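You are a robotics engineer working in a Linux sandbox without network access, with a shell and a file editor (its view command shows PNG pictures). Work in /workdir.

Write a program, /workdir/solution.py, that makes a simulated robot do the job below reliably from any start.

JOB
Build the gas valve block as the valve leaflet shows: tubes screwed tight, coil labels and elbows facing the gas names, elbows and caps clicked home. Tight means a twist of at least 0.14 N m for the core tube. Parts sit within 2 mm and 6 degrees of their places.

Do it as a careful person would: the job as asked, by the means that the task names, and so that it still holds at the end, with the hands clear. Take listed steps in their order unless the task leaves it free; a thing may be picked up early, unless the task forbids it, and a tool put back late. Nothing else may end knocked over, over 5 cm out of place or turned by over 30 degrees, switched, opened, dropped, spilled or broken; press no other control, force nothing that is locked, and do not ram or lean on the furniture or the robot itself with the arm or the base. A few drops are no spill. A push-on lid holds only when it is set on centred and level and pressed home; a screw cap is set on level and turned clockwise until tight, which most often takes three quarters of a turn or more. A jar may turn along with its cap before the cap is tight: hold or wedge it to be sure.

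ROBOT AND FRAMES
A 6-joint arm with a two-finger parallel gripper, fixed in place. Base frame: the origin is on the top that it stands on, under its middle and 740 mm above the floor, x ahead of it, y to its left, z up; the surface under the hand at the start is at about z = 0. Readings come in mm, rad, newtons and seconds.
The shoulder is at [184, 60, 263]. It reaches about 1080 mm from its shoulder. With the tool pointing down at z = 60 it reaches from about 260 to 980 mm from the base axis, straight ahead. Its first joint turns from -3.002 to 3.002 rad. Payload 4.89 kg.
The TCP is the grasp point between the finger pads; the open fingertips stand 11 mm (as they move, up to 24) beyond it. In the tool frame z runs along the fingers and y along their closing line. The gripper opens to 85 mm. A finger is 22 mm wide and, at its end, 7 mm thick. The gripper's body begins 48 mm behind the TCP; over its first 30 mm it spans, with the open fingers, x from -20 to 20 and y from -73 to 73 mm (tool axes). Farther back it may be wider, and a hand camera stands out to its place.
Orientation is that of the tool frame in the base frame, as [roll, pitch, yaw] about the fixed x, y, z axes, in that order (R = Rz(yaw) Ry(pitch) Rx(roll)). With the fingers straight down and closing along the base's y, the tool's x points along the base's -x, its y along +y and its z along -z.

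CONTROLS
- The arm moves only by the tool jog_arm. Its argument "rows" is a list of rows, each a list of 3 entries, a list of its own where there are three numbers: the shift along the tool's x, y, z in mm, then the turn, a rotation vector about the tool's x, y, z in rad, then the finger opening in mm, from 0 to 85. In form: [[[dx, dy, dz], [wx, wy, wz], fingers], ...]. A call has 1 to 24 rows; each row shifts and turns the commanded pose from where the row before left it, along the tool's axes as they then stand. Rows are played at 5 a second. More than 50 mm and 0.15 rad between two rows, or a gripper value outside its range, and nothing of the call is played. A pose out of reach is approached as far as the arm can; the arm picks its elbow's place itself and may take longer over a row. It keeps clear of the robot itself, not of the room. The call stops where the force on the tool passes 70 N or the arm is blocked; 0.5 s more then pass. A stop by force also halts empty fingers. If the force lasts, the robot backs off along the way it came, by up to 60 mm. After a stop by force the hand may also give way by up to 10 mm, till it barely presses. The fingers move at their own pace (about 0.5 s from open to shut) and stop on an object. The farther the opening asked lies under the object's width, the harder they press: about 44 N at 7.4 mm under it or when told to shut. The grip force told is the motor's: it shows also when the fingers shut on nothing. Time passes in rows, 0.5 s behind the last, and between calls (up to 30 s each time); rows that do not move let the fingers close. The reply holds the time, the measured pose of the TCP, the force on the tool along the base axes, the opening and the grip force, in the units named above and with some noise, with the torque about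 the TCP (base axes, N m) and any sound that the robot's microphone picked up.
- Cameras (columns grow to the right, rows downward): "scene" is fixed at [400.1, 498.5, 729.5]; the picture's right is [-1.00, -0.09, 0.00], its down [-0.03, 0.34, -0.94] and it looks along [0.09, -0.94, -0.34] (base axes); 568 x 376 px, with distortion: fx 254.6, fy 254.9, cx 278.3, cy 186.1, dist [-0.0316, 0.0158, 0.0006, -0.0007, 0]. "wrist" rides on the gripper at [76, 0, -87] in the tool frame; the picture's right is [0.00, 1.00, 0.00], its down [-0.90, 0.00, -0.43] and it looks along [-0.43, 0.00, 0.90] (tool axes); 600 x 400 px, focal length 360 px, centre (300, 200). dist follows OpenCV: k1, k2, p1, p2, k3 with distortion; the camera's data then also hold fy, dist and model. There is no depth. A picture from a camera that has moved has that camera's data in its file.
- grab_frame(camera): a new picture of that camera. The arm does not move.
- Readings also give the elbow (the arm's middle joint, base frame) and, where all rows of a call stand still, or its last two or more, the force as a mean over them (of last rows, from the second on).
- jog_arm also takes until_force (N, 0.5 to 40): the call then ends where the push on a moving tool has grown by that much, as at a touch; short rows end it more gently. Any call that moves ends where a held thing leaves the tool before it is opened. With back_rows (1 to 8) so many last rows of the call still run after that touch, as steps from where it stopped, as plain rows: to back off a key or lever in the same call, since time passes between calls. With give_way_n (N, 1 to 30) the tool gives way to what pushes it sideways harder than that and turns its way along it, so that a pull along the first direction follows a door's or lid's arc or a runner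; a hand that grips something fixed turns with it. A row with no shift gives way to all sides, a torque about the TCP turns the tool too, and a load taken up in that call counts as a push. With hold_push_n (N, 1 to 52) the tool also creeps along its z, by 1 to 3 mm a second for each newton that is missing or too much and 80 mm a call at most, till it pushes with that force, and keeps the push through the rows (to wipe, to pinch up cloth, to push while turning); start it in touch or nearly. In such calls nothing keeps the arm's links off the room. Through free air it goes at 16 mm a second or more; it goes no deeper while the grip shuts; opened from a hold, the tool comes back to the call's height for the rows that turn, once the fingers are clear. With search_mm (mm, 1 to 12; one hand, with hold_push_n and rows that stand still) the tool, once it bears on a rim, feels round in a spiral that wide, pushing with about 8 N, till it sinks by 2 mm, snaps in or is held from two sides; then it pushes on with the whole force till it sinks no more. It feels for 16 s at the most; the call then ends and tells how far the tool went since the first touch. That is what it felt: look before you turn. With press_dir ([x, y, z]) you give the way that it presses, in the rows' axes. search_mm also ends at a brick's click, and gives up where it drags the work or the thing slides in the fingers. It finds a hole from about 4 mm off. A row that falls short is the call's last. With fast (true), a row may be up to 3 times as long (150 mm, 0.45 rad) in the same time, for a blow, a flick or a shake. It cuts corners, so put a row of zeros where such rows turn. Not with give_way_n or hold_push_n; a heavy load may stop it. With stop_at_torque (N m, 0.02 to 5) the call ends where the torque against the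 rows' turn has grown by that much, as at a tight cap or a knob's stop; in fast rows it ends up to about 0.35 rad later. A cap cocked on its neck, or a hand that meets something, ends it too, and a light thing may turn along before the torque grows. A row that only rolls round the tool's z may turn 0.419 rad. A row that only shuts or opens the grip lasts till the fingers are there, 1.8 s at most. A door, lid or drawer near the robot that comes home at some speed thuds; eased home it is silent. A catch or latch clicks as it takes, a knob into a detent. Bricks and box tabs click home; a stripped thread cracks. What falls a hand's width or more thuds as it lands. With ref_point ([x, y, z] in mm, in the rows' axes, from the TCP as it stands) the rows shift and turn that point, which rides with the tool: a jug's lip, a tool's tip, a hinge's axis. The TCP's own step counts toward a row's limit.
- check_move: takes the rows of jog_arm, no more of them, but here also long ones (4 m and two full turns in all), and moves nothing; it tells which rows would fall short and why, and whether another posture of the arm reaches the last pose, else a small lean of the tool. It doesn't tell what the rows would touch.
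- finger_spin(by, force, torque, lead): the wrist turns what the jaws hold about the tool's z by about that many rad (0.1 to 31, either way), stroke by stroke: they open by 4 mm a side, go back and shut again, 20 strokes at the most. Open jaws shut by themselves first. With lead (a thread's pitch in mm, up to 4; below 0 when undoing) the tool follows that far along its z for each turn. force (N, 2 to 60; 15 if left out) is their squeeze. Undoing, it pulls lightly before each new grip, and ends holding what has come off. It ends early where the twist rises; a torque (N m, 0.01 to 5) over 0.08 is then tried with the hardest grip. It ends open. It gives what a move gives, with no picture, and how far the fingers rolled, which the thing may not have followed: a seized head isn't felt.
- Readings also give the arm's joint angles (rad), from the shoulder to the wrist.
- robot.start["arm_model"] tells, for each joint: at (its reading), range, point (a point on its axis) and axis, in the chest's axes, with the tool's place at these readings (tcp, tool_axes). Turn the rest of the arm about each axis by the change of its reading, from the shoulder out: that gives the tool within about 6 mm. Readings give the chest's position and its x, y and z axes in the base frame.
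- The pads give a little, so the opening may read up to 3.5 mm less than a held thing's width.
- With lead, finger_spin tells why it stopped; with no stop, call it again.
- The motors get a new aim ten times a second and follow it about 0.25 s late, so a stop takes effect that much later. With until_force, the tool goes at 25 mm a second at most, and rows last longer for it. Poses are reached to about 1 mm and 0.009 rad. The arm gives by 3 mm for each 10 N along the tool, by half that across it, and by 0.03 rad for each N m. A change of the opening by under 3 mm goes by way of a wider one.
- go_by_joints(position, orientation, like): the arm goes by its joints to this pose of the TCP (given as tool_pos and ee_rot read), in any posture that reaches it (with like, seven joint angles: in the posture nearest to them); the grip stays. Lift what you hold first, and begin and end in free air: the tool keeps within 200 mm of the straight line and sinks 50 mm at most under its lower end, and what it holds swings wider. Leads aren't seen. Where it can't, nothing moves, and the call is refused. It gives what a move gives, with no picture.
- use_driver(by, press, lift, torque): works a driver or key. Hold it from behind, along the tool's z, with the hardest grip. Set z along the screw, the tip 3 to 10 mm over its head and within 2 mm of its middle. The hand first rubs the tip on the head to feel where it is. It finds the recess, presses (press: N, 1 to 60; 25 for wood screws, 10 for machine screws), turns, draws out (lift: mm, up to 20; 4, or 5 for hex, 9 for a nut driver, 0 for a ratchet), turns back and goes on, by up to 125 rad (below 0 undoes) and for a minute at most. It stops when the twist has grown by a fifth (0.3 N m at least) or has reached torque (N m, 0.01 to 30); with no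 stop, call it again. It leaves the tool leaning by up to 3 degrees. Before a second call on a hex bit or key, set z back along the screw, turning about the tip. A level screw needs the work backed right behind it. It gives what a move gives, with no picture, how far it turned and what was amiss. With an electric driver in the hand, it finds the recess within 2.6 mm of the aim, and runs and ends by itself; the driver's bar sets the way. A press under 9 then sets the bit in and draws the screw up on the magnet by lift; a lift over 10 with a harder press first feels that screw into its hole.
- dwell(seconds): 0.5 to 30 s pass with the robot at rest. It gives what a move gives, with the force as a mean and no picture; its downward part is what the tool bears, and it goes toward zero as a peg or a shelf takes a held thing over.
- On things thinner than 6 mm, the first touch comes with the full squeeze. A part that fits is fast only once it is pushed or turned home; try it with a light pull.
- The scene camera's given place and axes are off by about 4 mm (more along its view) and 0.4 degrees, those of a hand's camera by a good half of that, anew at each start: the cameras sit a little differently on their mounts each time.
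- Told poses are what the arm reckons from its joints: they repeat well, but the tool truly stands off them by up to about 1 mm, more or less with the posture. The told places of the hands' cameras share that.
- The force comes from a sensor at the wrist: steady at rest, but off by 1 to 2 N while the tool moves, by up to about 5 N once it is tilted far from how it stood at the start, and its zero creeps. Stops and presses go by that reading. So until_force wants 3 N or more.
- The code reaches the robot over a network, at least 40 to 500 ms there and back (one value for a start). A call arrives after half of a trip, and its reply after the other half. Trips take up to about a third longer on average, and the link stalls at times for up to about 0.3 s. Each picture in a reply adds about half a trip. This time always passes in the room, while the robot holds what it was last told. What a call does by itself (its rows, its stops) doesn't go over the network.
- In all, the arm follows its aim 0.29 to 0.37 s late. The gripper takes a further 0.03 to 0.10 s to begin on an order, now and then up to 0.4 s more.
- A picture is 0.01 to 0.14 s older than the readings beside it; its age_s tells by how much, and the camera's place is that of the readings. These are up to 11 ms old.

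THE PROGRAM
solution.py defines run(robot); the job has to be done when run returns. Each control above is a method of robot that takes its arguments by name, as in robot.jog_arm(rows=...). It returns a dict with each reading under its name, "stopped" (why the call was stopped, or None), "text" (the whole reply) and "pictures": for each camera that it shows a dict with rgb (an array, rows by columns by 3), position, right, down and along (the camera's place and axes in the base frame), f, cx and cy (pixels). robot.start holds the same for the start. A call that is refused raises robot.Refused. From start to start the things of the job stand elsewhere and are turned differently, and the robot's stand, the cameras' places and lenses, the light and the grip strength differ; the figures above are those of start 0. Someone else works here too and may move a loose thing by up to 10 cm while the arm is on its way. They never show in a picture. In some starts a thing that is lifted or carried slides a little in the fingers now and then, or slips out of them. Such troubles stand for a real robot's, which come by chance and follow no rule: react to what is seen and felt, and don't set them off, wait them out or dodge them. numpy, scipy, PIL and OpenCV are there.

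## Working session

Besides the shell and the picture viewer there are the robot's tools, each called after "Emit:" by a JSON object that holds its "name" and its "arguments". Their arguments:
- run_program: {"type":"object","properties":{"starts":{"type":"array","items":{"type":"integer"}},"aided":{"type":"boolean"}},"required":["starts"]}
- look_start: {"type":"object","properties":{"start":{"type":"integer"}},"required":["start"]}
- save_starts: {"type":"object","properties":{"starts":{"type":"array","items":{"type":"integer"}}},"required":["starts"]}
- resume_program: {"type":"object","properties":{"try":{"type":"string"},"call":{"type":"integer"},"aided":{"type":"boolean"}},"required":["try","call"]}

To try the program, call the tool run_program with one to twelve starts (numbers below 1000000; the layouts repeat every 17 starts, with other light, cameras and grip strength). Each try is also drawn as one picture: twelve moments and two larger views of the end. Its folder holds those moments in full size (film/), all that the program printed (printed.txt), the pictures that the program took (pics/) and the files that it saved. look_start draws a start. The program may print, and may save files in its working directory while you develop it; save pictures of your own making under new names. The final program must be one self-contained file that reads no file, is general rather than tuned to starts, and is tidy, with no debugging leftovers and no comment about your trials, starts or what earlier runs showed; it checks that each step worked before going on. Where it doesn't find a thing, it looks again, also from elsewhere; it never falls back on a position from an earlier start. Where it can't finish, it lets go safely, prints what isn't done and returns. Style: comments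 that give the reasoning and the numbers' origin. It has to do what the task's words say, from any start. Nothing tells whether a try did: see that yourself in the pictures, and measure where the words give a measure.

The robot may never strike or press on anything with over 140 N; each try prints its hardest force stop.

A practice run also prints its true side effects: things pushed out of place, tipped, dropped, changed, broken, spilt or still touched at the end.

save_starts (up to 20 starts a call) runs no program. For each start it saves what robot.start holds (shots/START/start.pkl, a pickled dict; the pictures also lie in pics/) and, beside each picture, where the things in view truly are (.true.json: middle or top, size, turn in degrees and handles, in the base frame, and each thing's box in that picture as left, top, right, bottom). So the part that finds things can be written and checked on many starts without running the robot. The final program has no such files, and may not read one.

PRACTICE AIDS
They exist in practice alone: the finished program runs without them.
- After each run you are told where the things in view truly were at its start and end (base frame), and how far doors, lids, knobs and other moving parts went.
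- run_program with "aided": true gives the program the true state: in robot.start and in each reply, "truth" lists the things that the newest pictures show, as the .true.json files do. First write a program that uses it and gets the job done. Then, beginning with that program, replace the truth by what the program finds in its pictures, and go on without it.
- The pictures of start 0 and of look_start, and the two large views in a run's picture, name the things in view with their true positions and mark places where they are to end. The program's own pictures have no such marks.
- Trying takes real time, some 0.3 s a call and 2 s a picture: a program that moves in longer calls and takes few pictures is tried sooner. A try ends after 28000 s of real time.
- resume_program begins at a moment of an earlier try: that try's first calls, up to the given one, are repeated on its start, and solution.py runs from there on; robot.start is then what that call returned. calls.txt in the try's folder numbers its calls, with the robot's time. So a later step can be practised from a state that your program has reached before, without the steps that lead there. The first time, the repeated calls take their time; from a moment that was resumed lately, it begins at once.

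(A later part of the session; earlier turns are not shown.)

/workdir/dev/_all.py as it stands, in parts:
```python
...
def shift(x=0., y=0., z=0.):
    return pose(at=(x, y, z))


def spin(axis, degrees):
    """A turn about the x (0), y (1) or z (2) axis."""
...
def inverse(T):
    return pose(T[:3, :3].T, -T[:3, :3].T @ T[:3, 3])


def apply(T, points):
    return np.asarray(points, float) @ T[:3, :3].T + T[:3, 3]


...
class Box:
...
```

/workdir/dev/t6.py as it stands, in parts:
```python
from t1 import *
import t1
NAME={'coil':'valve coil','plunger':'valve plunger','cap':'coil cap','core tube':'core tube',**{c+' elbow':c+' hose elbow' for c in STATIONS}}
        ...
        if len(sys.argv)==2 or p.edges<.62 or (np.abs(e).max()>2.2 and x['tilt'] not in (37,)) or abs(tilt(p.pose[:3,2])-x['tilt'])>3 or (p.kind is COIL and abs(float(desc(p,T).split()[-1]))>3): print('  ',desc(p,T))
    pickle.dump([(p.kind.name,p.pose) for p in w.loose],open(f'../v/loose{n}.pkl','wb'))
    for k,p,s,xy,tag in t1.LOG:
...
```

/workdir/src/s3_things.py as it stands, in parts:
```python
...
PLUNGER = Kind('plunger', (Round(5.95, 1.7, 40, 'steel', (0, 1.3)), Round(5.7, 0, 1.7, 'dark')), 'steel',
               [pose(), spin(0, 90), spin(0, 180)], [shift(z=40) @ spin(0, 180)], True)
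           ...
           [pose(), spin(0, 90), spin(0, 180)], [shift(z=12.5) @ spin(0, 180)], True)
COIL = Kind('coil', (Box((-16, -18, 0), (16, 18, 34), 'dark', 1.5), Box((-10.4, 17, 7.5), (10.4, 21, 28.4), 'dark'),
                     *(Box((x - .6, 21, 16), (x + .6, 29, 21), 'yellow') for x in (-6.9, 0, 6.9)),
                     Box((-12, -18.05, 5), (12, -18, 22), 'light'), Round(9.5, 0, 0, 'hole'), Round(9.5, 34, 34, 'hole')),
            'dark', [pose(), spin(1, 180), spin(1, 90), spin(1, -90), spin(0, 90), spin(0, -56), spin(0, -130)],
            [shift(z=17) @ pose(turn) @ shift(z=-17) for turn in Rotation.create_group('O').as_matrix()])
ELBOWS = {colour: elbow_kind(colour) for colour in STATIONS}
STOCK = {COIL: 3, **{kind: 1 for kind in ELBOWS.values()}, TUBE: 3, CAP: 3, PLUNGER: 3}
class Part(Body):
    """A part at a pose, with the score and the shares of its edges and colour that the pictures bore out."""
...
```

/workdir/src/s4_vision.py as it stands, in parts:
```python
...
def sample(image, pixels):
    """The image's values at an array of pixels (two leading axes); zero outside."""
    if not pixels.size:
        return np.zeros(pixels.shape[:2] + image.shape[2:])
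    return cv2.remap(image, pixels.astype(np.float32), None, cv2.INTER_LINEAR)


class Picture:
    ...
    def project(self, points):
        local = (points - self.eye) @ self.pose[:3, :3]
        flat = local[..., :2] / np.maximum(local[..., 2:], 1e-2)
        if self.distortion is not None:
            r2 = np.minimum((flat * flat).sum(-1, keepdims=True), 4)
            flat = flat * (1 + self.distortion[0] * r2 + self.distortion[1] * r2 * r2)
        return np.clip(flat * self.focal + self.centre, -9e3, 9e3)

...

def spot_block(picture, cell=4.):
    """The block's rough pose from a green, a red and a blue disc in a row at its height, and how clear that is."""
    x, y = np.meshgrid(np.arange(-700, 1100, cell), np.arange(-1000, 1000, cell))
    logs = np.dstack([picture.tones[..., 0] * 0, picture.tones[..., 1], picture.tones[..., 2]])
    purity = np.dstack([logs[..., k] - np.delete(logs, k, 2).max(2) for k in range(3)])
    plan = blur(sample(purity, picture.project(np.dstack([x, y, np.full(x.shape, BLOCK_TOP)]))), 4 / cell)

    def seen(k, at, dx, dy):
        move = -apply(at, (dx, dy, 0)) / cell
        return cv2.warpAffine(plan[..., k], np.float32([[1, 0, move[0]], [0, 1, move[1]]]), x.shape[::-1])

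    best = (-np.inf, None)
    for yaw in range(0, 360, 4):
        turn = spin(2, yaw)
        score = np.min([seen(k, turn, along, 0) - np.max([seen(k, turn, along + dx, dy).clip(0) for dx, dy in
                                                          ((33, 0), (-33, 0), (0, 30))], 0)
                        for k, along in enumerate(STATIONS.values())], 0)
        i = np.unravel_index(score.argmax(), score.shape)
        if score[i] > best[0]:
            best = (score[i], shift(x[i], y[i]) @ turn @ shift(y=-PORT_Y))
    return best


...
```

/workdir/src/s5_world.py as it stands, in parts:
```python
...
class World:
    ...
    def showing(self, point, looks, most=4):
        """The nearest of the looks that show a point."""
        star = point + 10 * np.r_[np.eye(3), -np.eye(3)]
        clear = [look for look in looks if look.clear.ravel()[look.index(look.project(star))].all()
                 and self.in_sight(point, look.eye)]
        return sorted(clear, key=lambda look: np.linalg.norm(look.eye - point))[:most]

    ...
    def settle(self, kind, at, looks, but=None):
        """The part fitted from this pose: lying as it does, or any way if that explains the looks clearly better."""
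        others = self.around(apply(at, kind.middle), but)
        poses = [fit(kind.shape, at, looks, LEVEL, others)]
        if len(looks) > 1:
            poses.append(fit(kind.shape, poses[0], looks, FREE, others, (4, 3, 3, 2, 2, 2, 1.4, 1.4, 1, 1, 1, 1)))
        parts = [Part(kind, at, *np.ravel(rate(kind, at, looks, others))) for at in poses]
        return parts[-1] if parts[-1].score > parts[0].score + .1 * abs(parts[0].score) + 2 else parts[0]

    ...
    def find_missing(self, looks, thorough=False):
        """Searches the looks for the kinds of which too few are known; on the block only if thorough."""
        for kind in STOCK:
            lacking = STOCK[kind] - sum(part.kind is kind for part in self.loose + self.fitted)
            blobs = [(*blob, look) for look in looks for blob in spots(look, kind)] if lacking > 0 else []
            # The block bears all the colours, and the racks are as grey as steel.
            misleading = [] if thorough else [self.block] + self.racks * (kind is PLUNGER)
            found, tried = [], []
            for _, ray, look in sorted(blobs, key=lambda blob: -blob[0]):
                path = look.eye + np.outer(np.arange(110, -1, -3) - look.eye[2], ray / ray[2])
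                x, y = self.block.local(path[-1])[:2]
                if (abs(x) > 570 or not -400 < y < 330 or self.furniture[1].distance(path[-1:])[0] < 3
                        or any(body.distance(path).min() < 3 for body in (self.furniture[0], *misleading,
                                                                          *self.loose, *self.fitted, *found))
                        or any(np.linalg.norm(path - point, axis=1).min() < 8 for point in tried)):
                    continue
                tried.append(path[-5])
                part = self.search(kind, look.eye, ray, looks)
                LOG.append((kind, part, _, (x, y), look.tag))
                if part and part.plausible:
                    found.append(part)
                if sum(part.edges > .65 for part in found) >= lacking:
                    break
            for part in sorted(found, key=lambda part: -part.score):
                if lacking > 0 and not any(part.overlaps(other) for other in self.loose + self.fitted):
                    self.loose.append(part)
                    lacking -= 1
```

View /workdir/v/a.png

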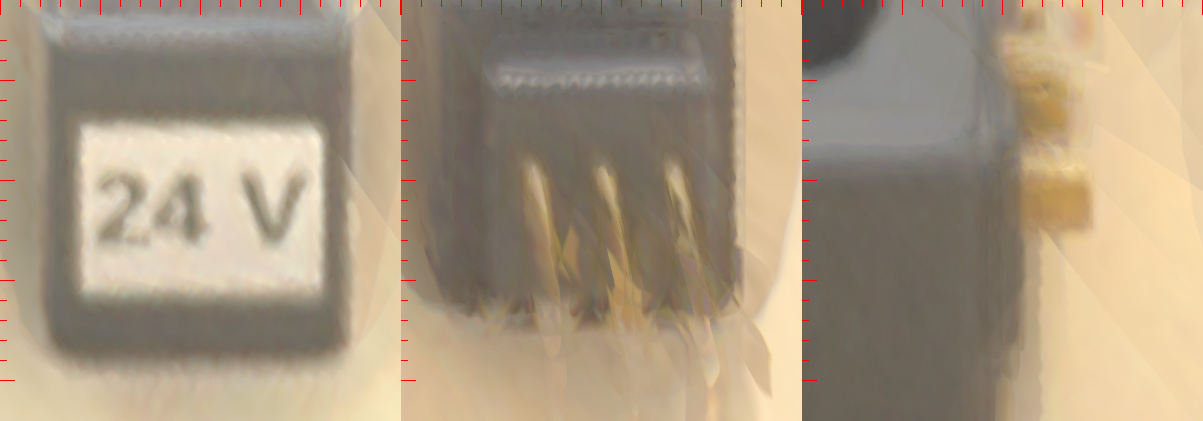

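```bash
cd /workdir && python - <<'E'
s=open('src/s3_things.py').read()
s=s.replace("Box((-10.4, 17, 7.5), (10.4, 21, 28.4), 'dark')","Box((-10.5, 17, 5), (10.5, 21, 29), 'dark')").replace("Box((x - .6, 21, 16), (x + .6, 29, 21), 'yellow')","Box((x - .6, 21, 14.5), (x + .6, 29, 20.5), 'yellow')").replace("Box((-12, -18.05, 5), (12, -18, 22), 'light')","Box((-12, -18.05, 8.5), (12, -18, 25.5), 'light')")
s=s.replace("spin(0, 90), spin(0, -56), spin(0, -130)]","spin(0, 90), spin(0, -53), spin(0, -127)]")
s=s.replace("ELBOWS = {","OVERTURNED = shift(z=17) @ spin(1, 180) @ shift(z=-17)  # a coil is the same this way up, but for its print\nELBOWS = {")
open('src/s3_things.py','w').write(s)
s=open('src/s4_vision.py').read()
s=s.replace('''def spot_block(''','''def label_reading(at, looks):
    """Above zero if the coil's "24 V" reads upright, below if upside down, zero if no look shows it.

    The space before the V lies 2.5 mm right of the label's middle, and the 4 as far to the left."""
    x, z = np.meshgrid(np.linspace(1.6, 3.4, 4), np.linspace(14, 20, 7))
    reading = 0.
    for look in looks:
        ray = apply(inverse(at), look.eye) - (0, -18, 17)
        space, four, blank = (look.project(apply(at, np.dstack([side * x, 0 * x - 18, height])))
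                              for side, height in ((1, z), (-1, z), (2, 0 * z + 11)))
        if -ray[1] > .3 * np.linalg.norm(ray) and sample(look.maps['light'], blank).mean() > .7:
            reading += (sample(look.tones, space) - sample(look.tones, four))[..., 0].mean()
    return reading


def spot_block(''')
open('src/s4_vision.py','w').write(s)
s=open('src/s5_world.py').read()
s=s.replace('''        parts = [Part(kind, at, *np.ravel''','''        poses = [at @ OVERTURNED if kind is COIL and label_reading(at, looks) < -.1 else at for at in poses]
        parts = [Part(kind, at, *np.ravel''')
s=s.replace("""*self.loose, *self.fitted, *found))""","""*self.loose, *self.fitted, *sure))""")
s=s.replace("found, tried = [], []","found, sure, tried = [], [], []")
s=s.replace("""                if sum(part.edges > .65 for part in found) >= lacking:
""","""                    sure += [part] * int(part.edges > .64)
                if len(sure) >= lacking:
""")
s=s.replace("sorted(found, key=lambda part: -part.score)","sorted(found, key=lambda part: -part.edges - .2 * part.colour)")
open('src/s5_world.py','w').write(s)
s=open('dev/t6.py').read()
s=s.replace("    pickle.dump(","    print('   labels',[round(label_reading(p.pose,w.showing(p.middle,L)),2) for p in w.loose if p.kind is COIL],[round(p.edges,2) for p in w.loose if p.kind in (COIL,PLUNGER)])\n    pickle.dump(").replace("from t1 import *","from t1 import *\nnp.set_printoptions(legacy='1.25')")
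open('dev/t6.py','w').write(s)
E
cd dev && export OMP_NUM_THREADS=1 && (python t6.py 102 103 104 105 106 107 108 109 110 > /tmp/a.txt & python t6.py 111 112 113 114 115 116 100 118 > /tmp/b.txt; wait; cat /tmp/a.txt /tmp/b.txt)
```

```text
102 15 searches 23 4.2 8.6
   core tube    sc   101 e 0.57 c 0.66 err [-0.9 -1.9 -0. ] tilt 100/99 yaw 0
   labels [0.58, 0.0, 0.28] [0.74, 0.69, 0.72, 0.79, 0.78, 0.76]
     rej core tube    sc    90 e 0.57 c 0.64 err [-0.5 -1.9 -0. ] tilt 100/99 yaw 0 0.75 [-215. -152.   12.]
103 15 searches 19 4.0 7.1
   labels [0.0, 0.0, 0.0] [0.74, 0.76, 0.71, 0.8, 0.81, 0.75]
104 15 searches 19 3.9 6.4
   labels [0.0, 0.0, 0.0] [0.78, 0.77, 0.67, 0.82, 0.78, 0.78]
105 15 searches 21 4.1 7.0
   labels [0.41, 0.41, 0.0] [0.82, 0.72, 0.71, 0.78, 0.77, 0.77]
106 15 searches 19 3.9 6.7
   labels [0.3, 0.0, 0.0] [0.78, 0.73, 0.76, 0.78, 0.71, 0.71]
107 15 searches 19 4.2 6.9
   labels [0.55, 0.0, 0.19] [0.75, 0.72, 0.65, 0.82, 0.82, 0.77]
108 14 searches 54 4.5 7.2
   labels [0.0, 0.0, 0.0] [0.77, 0.73, 0.69, 0.75, 0.74]
109 15 searches 32 3.9 14.0
   coil         sc   190 e 0.61 c 0.89 err [-0.3  0.8 -0.5] tilt 11/11 yaw 1
   labels [0.0, 0.25, 0.0] [0.72, 0.67, 0.61, 0.85, 0.73, 0.74]
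     rej coil         sc   162 e 0.59 c 0.89 err [-0.4  1.1 -0.1] tilt 13/11 yaw -0 0.7 [183. 107.  22.]
     rej green elbow  sc    83 e 0.62 c 0.89 err [-0.4  0.6 -0. ] tilt 90/90 yaw -83 0.81 [-96. 107.   8.]
     rej green elbow  sc    83 e 0.62 c 0.89 err [-0.4  0.6 -0. ] tilt 90/90 yaw -83 0.74 [-96. 107.   8.]
110 15 searches 21 3.9 7.9
   labels [0.0, 0.0, 0.27] [0.76, 0.72, 0.69, 0.85, 0.75, 0.73]
     rej coil         sc    92 e 0.52 c 0.66 err [ 0.1 -0.3  2.4] tilt 89/0 yaw -14 0.74 [298.  -6.  24.]
111 15 searches 19 4.4 9.0
   labels [1.25, 0.32, 0.37] [0.82, 0.75, 0.73, 0.86, 0.8, 0.82]
112 15 searches 23 3.9 7.9
   labels [0.33, 0.0, 0.0] [0.77, 0.69, 0.73, 0.85, 0.77, 0.77]
     rej core tube    sc    31 e 0.45 c 0.44 err [ -31.3 -237.6   -1.4] tilt 2/0 yaw 0 0.78 [239.  78.  29.]
113 15 searches 22 3.8 6.0
   labels [0.25, 0.0, 0.25] [0.79, 0.67, 0.66, 0.84, 0.78, 0.75]
114 15 searches 22 4.3 7.0
   red elbow    sc    83 e 0.61 c 0.85 err [-1.1 -0.3 -0. ] tilt 90/90 yaw 73
   labels [0.0, 0.0, 0.28] [0.75, 0.72, 0.75, 0.85, 0.74, 0.72]
     rej red elbow    sc    83 e 0.61 c 0.85 err [-1.1 -0.3 -0. ] tilt 90/90 yaw 73 0.78 [-182. -134.    8.]
115 15 searches 19 4.0 6.9
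   labels [0.86, 0.0, 0.22] [0.83, 0.77, 0.68, 0.79, 0.78, 0.73]
116 15 searches 20 4.4 8.4
   red elbow    sc    95 e 0.68 c 0.86 err [0.8 0.5 0.4] tilt 69/63 yaw -4
   labels [0.0, 0.28, 0.0] [0.77, 0.74, 0.69, 0.88, 0.78, 0.74]
100 15 searches 22 4.1 7.4
   green elbow  sc    80 e 0.62 c 0.79 err [ 0.1  0.2 -0. ] tilt 90/90 yaw -69
   labels [0.0, 0.0, 0.0] [0.69, 0.68, 0.64, 0.82, 0.77, 0.76]
     rej green elbow  sc    80 e 0.62 c 0.79 err [ 0.1  0.2 -0. ] tilt 90/90 yaw -69 0.77 [   4. -173.    8.]
     rej red elbow    sc    43 e 0.48 c 0.79 err [ 6.1  4.7 12.1] tilt 154/90 yaw -106 0.78 [ -86. -107.   20.]
118 15 searches 19 4.0 5.7
   coil         sc   175 e 0.68 c 0.68 err [1.1 0.2 0.1] tilt 10/7 yaw -0
   labels [0.4, 0.26, 0.0] [0.71, 0.72, 0.68, 0.78, 0.78, 0.71]
```

```bash
cd /workdir && sed -i 's/part.edges > .64/part.edges > .6/' src/s5_world.py && cat dev/base.py | head -70; grep -h -i -E "spin|twist|rolled|felt|search|snap|left the tool" runs/00[789]*/printed.txt | cut -c1-900 | head -20
```

```text
import numpy as np, cv2, time, pickle
from scipy.spatial.transform import Rotation as Rot
def rpy(e): return Rot.from_euler('xyz', e).as_matrix()
def unit(v): v=np.asarray(v,float); return v/np.linalg.norm(v)
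CAMP=np.array([76.,0,-87]); CAMR=np.array([[0,1,0],[-0.9026,0,-0.4305],[-0.4305,0,0.9026]]).T
def cam_pose(pos, target, right):
    a=unit(np.array(target,float)-pos); r=unit(np.array(right)-a*np.dot(right,a)); d=np.cross(a,r)
    R=np.c_[r,d,a]@CAMR.T
    return np.array(pos)-R@CAMP, R
def down(yaw):
    # tool x points along yaw
    x=np.array([np.cos(yaw),np.sin(yaw),0]); z=np.array([0,0,-1.]); return np.c_[x,np.cross(z,x),z]
class A:
    def __init__(s,robot):
        s.r=robot; s.last=robot.start; s.w=85.
    def pose(s): return np.array(s.last['tool_pos']), rpy(s.last['ee_rot'])
    def rows(s,p1,R1,w=None,step=48,ang=0.14):
        p0,R0=s.pose(); w=s.w if w is None else w
        rv=Rot.from_matrix(R0.T@R1).as_rotvec()
        n=int(max(1,np.ceil(np.linalg.norm(p1-p0)/step),np.ceil(np.linalg.norm(rv)/ang)))
        rows=[];R=R0
        for i in range(n):
            rows.append([(R.T@(p1-p0)/n).tolist(),(rv/n).tolist(),float(w)]); R=R@Rot.from_rotvec(rv/n).as_matrix()
        return rows
    def go(s,p1,R1,w=None,step=48,ang=0.14,**kw):
        p1=np.array(p1,float)
        if w is not None: s.w=w
        rows=s.rows(p1,R1,None,step,ang)
        for i in range(0,len(rows),24):
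            t=time.time()
            s.last=s.r.jog_arm(rows=rows[i:i+24],**kw)
            if s.last['stopped']: print('STOP',s.last['stopped']); break
        p,R=s.pose()
        print('go',np.round(p1,1),'err',np.round(p-p1,1),round(Rot.from_matrix(R.T@R1).magnitude(),4),'t',s.last['t'],'F',s.last['force'],'w',s.last['width'],'pics',list(s.last.get('pictures',{})),'real %.1f'%(time.time()-t))
        return s.last
    def shot(s,cam='wrist'):
        t=time.time()
        r=s.r.grab_frame(camera=cam); 
        print('shot real %.1f'%(time.time()-t))
        return r
def feasible(a,p,R):
    r=a.r.check_move(rows=a.rows(np.array(p,float),R,step=4000,ang=7))
    return 'would fall short' not in r or r['would fall short'] in (None,'none'), r['text']
AX=np.array([60.,0,263]); L1,L2,OFF,L5,L6=425.,392.,134.,100.,242.
QLO=np.array([-2.967,-1.658,0.035,-1.152,-2.967,-3.054]); QHI=np.array([2.967,1.955,2.862,4.765,2.967,3.054])
EZ=np.array([0,0,1.])
def wrap(a): return (a+np.pi)%(2*np.pi)-np.pi
def ik(p,R):
    a=R[:,2]; W=np.asarray(p,float)-L6*a-AX; r=np.hypot(W[0],W[1])
    if r<OFF+1: return None
    q1=np.arctan2(W[1],W[0])-np.arcsin(OFF/r)
    u=np.array([np.cos(q1),np.sin(q1),0]); n=np.array([-u[1],u[0],0])
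    d=unit(np.cross(a,n)); V=W-L5*d; x,z=V@u,V[2]
    c=(x*x+z*z-L1*L1-L2*L2)/(2*L1*L2)
    if abs(c)>1: return None
    q3=np.arccos(c); q2=np.arctan2(x,z)-np.arctan2(L2*np.sin(q3),L1+L2*np.cos(q3))
    q4=q2+q3+np.arctan2(d[2],d@u)
    q5=np.arccos(a@n)
    q6=np.arctan2(R[:,1]@d,-R[:,0]@d)
    return np.array([q1,q2,q3,q4,q5,q6])
def fk(q):
    q1,q2,q3,q4,q5,q6=q
    u=np.array([np.cos(q1),np.sin(q1),0]); n=np.array([-u[1],u[0],0])
    E=AX+L1*(np.sin(q2)*u+np.cos(q2)*EZ); V=E+L2*(np.sin(q2+q3)*u+np.cos(q2+q3)*EZ)
    t=q4-q2-q3; d=np.cos(t)*u+np.sin(t)*EZ
    a=np.cos(q5)*n+np.sin(q5)*np.cross(n,d)
    W=V+OFF*n+L5*d; e=np.cross(a,d)
    x=-d*np.cos(q6)-e*np.sin(q6)
    return W+L6*a, np.c_[x,np.cross(a,x),a]
def jq(r): return np.delete(np.array(r['joint angles']),2)
```

```bash
cd /workdir && for d in 007 008 009; do echo == $d; ls runs/${d}_start7; grep -v "^shot real" runs/${d}_start7/printed.txt | cut -c1-330 | tail -28; done; tail -5 runs/009_start7/calls.txt | cut -c1-300
```

```text
== 007
calls.txt
film
film.png
log.txt
pics
pics.pkl
printed.txt
solution.py
== 008
calls.txt
film
film.png
log.txt
pics
pics.pkl
printed.txt
solution.py
== 009
calls.txt
film
film.png
log.txt
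pics
pics.pkl
printed.txt
solution.py
205 350.8 s jog_arm
206 350.9 s grab_frame
207 352.1 s jog_arm
208 353.0 s jog_arm
209 353.0 s grab_frame
```

```bash
cd /workdir && grep -v "^shot real" runs/009_start7/log.txt | cut -c1-420 | grep -v "^go " | head -50; grep -n -i -E "spin|twist" -A3 runs/009_start7/log.txt | cut -c1-300 | head -30
```

```text
fine [ 0.1 -0.4 -0.9] -> [-0.6  0.7  0.1] 0.0095
pick -36 {'until_force': 8} t: 261.0 | tool_pos: [381.2, -120.1, 34.4] | force: [0.0, -0.6, 0.3] | torque: [0.1, 0.0, -0.01] | width: 55.5 | gripper_force: 0.1
grip 0 t: 262.9 | tool_pos: [381.1, -120.1, 34.3] | force: [0.6, -0.2, -0.4] | mean force: [0.23, -0.04, 1.26] | torque: [0.01, 0.09, 0.0] | width: 32.1 | gripper_force: 22.0
 110 {} t: 264.8 | tool_pos: [380.7, -119.9, 143.8] | force: [0.5, -0.7, -1.6] | torque: [0.09, 0.11, 0.0] | width: 32.1 | gripper_force: 21.9
fine [-0.3 -0.3  0.4] -> [ 0.4 -1.   0. ] 0.0073
coil on -55 {'until_force': 6} t: 277.0 | tool_pos: [483.6, -257.6, 89.8] | force: [0.6, 0.7, 0.4] | torque: [0.01, 0.14, -0.01] | width: 32.1 | gripper_force: 21.6 | stopped in row 3: the force on the tool changed by as much as was asked; the commanded pose now lies on the row's line, as far along as the tool got
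grip 44 t: 278.3 | tool_pos: [484.3, -258.7, 89.7] | force: [0.9, -1.0, -0.5] | mean force: [0.82, -0.64, -0.18] | torque: [0.14, 0.14, -0.03] | width: 44.4 | gripper_force: 0.1
 70 {} t: 279.7 | tool_pos: [483.8, -258.4, 159.9] | force: [1.0, -0.7, -0.5] | torque: [0.1, 0.14, -0.04] | width: 44.4 | gripper_force: 0.1
truth [([367.0, -346.0, 22.0], 39.0, 11, [0.0, 44.0]), ([309.0, -261.0, 22.0], 59.0, 0, [5.0, 39.0]), ([484.0, -263.0, 72.0], 180.0, 0, [55.0, 89.0]), ([485.0, -78.0, 6.0], -41.0, 0, [0.0, 13.0]), ([320.0, -117.0, 6.0], -37.0, 0, [0.0, 13.0]), ([242.0, -249.0, 11.0], -180.0, 0, [5.0, 18.0])]
fine [ 0.7  0.2 -0.5] -> [0.7 0.4 0.4] 0.0058
pick -34 {'until_force': 8} t: 289.3 | tool_pos: [485.0, -78.2, 25.9] | force: [1.2, -0.1, -0.2] | torque: [0.01, 0.18, 0.0] | width: 34.5 | gripper_force: 0.1
grip 0 t: 290.6 | tool_pos: [484.9, -78.1, 26.0] | force: [0.9, -0.4, 0.7] | mean force: [0.89, -0.5, 0.54] | torque: [0.06, 0.14, 0.01] | width: 21.6 | gripper_force: 21.3
 110 {} t: 292.4 | tool_pos: [485.6, -78.9, 136.2] | force: [1.1, -0.4, 0.3] | torque: [0.07, 0.18, -0.02] | width: 21.6 | gripper_force: 22.0
fine [-0.2  0.2  0.1] -> [ 0.8  0.  -0.2] 0.0084
cap on -25 {'until_force': 4} t: 302.0 | tool_pos: [484.2, -258.5, 120.8] | force: [0.1, -0.3, -0.4] | torque: [0.03, 0.0, -0.02] | width: 21.6 | gripper_force: 22.1 | stopped in row 2: the force on the tool changed by as much as was asked; the commanded pose now lies on the row's line, as far along as the tool got
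cap step -1 {} t: 302.8 | tool_pos: [484.2, -258.6, 120.7] | force: [-0.2, 0.1, 1.8] | torque: [0.04, 0.05, -0.01] | width: 21.6 | gripper_force: 21.3
    [484.1, -258.5, 120.5] [-0.16, 0.24, 1.74]
cap step -1 {} t: 304.8 | tool_pos: [483.9, -258.4, 120.3] | force: [-0.5, 0.0, 2.4] | torque: [0.1, 0.12, -0.01] | width: 21.6 | gripper_force: 21.6
    [483.9, -258.2, 119.6] [-0.33, 0.28, 1.84]
cap step -1 {} t: 306.7 | tool_pos: [483.8, -258.1, 118.5] | force: [0.0, -0.5, 0.6] | torque: [0.13, 0.11, 0.0] | width: 21.6 | gripper_force: 21.6
    [483.8, -258.1, 118.5] [0.43, -0.26, 0.39]
cap step -1 {} t: 308.6 | tool_pos: [483.9, -258.0, 117.5] | force: [0.6, 0.2, 0.2] | torque: [0.09, 0.14, 0.0] | width: 21.6 | gripper_force: 22.2
    [483.9, -258.0, 117.5] [0.54, 0.09, 0.17]
cap step -1 {} t: 310.5 | tool_pos: [483.9, -257.9, 116.8] | force: [0.3, 0.1, 1.2] | torque: [0.08, 0.11, -0.01] | width: 21.6 | gripper_force: 22.0
    [483.8, -257.9, 116.8] [0.53, 0.09, 1.16]
cap step -1 {} t: 312.4 | tool_pos: [483.9, -257.9, 116.6] | force: [0.2, 0.1, 2.4] | torque: [0.04, 0.06, 0.0] | width: 21.6 | gripper_force: 21.5
    [483.8, -257.9, 116.5] [0.54, -0.18, 2.45]
cap step -1 {} t: 314.3 | tool_pos: [483.9, -257.9, 116.3] | force: [0.1, 0.4, 4.7] | torque: [0.04, 0.11, 0.0] | width: 21.6 | gripper_force: 21.9
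    [483.9, -257.9, 116.3] [0.12, 0.42, 4.67]
cap step -1 {} t: 316.2 | tool_pos: [483.9, -257.9, 115.8] | force: [-0.6, 1.4, 7.7] | torque: [0.01, 0.12, 0.0] | width: 21.6 | gripper_force: 21.4
    [483.9, -257.9, 115.8] [-0.71, 1.23, 7.49]
truth [([484.0, -258.0, 96.0], -79.0, 3, [90.0, 103.0]), ([320.0, -117.0, 6.0], -37.0, 0, [0.0, 13.0]), ([242.0, -249.0, 11.0], -180.0, 0, [5.0, 18.0])]
grip 34 t: 319.4 | tool_pos: [483.7, -257.6, 116.5] | force: [0.7, -0.6, -0.1] | mean force: [0.47, -0.43, 0.21] | torque: [0.1, 0.09, -0.01] | width: 33.9 | gripper_force: 0.0
 50 {} t: 320.7 | tool_pos: [483.9, -257.9, 163.6] | force: [0.4, -0.8, -0.4] | torque: [0.11, 0.09, 0.0] | width: 33.9 | gripper_force: 0.0
truth [([483.0, -258.0, 97.0], -79.0, 0, [91.0, 103.0]), ([320.0, -117.0, 6.0], -37.0, 0, [0.0, 13.0]), ([242.0, -249.0, 11.0], -180.0, 0, [5.0, 18.0])]
[339.344 306.514 468.102] -1.8746750369192002
grip 85 t: 343.4 | tool_pos: [498.1, -1.6, 201.4] | force: [0.1, 0.3, -0.1] | mean force: [0.24, 0.2, 0.01] | torque: [-0.04, 0.03, 0.0] | width: 85.2 | gripper_force: 0.1
grip 60 t: 345.6 | tool_pos: [498.1, -1.7, 201.3] | force: [0.3, 0.4, -0.2] | mean force: [0.28, 0.39, -0.18] | torque: [-0.06, 0.06, 0.0] | width: 60.3 | gripper_force: 0.1
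grip 40 t: 347.8 | tool_pos: [498.1, -1.6, 201.3] | force: [0.2, 0.5, -0.1] | mean force: [0.19, 0.36, -0.18] | torque: [-0.08, 0.04, -0.01] | width: 40.5 | gripper_force: 0.0
grip 20 t: 349.9 | tool_pos: [498.1, -1.6, 201.2] | force: [0.6, 0.6, 0.0] | mean force: [0.53, 0.51, -0.02] | torque: [-0.08, 0.09, 0.0] | width: 20.4 | gripper_force: 0.0
grip 0 t: 352.1 | tool_pos: [498.1, -1.6, 201.2] | force: [0.7, 0.0, 0.1] | mean force: [0.72, 0.25, 0.05] | torque: [0.0, 0.11, 0.01] | width: 0.0 | gripper_force: 15.6
```

```bash
cd /workdir && grep -h -i -E "twist|rolled|snap|left the tool|feel|felt|sank|sink|spiral" runs/00[78]*/log.txt | cut -c1-700 | head -20; grep -n -B2 -A12 -i "search_mm" runs/008_start7/solution.py | head -60
```

```text
spin t: 63.0 | tool_pos: [483.6, -258.6, 78.7] | force: [0.3, 0.0, 0.7] | mean force: [0.28, 0.01, 0.94] | torque: [-0.01, 0.06, -0.01] | width: 0.0 | gripper_force: 17.8 | fingers rolled: 0.0 | strokes: 0 | stopped: the jaws are shut, and hold nothing
elb push -10 {'until_force': 15} t: 89.1 | tool_pos: [484.0, -216.3, 70.1] | force: [2.3, 1.9, -1.8] | torque: [-0.02, 0.18, -0.02] | width: 15.9 | gripper_force: 21.6 | heard: snap | stopped in row 1: the force on the tool changed by as much as was asked; the commanded pose now lies on the row's line, as far along as the tool got
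 110 {} t: 136.9 | tool_pos: [484.6, -78.7, 49.0] | force: [1.0, 0.3, 0.0] | torque: [-0.04, 0.18, 0.0] | width: 0.0 | gripper_force: 18.3 | stopped in row 3: the held thing left the tool; the commanded pose is now the measured one
search t: 91.8 | tool_pos: [485.8, -257.4, 74.2] | force: [-1.1, -0.1, 0.2] | mean force: [0.35, 0.64, 6.81] | torque: [-0.05, 0.08, -0.02] | width: 12.0 | gripper_force: 21.7 | the tool went since the first touch: [1.8, 1.2, -1.0] | stopped in row 3: it sank and bears again, or is held from two sides; the commanded pose is now the measured one
search t: 127.6 | tool_pos: [484.2, -257.6, 88.1] | force: [0.3, -0.8, 0.3] | mean force: [0.62, 1.11, 6.56] | torque: [0.04, 0.07, 0.01] | width: 17.1 | gripper_force: 21.7 | the tool went since the first touch: [0.1, 0.2, -0.4] | stopped in row 3: it sank and bears again, or is held from two sides; the commanded pose is now the measured one
spin t: 177.4 | tool_pos: [484.1, -257.5, 85.8] | force: [0.8, -0.3, -0.2] | mean force: [0.42, -0.09, -0.21] | torque: [0.05, 0.13, 0.0] | width: 27.6 | gripper_force: 0.0 | fingers rolled: 12.008 | strokes: 6
spin t: 246.8 | tool_pos: [483.5, -257.8, 85.1] | force: [0.3, -0.7, 0.0] | mean force: [0.54, -0.61, 0.0] | torque: [0.09, 0.04, -0.02] | width: 27.6 | gripper_force: 0.0 | fingers rolled: 10.612 | strokes: 9 | stopped: the twist at the wrist rose to the torque asked for
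152-    a.mv([888,-36,150],down(np.pi),40); a.fine([887.9,-35.9,80],down(np.pi)); a.dz(-33.5,'pick',until_force=8); a.grip(0); a.dz(80); a.pic('plun_hand')
153-    a.mv([*V,130],D); a.fine([*V,95],D); a.dz(-35,'plun in',until_force=4); 
154:    a.last=robot.jog_arm(rows=[[[0,0,0],[0,0,0],0]]*3,hold_push_n=8,search_mm=3); log('search',brief(a.last))
155-    a.pic('plun_in'); a.grip(35); a.dz(50); a.pic('plun_done'); a.truth('plunger')
156-    a.mv([679.6,-123.5,150],down(np.pi),45); a.fine([679.6,-123.5,100],down(np.pi)); a.dz(-52,'pick',until_force=8); a.grip(0); a.dz(90); a.pic('tube_hand')
157-    a.mv([*V,140],D); a.fine([*V,122],D); a.pic('tube_over'); a.dz(-45,'tube on',until_force=5); 
158:    a.last=robot.jog_arm(rows=[[[0,0,0],[0,0,0],0]]*3,hold_push_n=8,search_mm=3); log('search',brief(a.last))
159-    a.pic('tube_on'); a.truth('tube')
160-    for i in range(3):
161-        a.last=robot.finger_spin(by=12,lead=1.5,torque=0.2,force=20); log('spin',brief(a.last)); a.truth('tube')
162-        if 'twist' in a.last['text'] or a.last['stopped']: break
163-    a.w=45; a.grip(45); a.pic('tube_tight'); a.dz(60); a.pic('tube_done')
164-  finally:
165-    pickle.dump(PICS,open('pics.pkl','wb'))
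```

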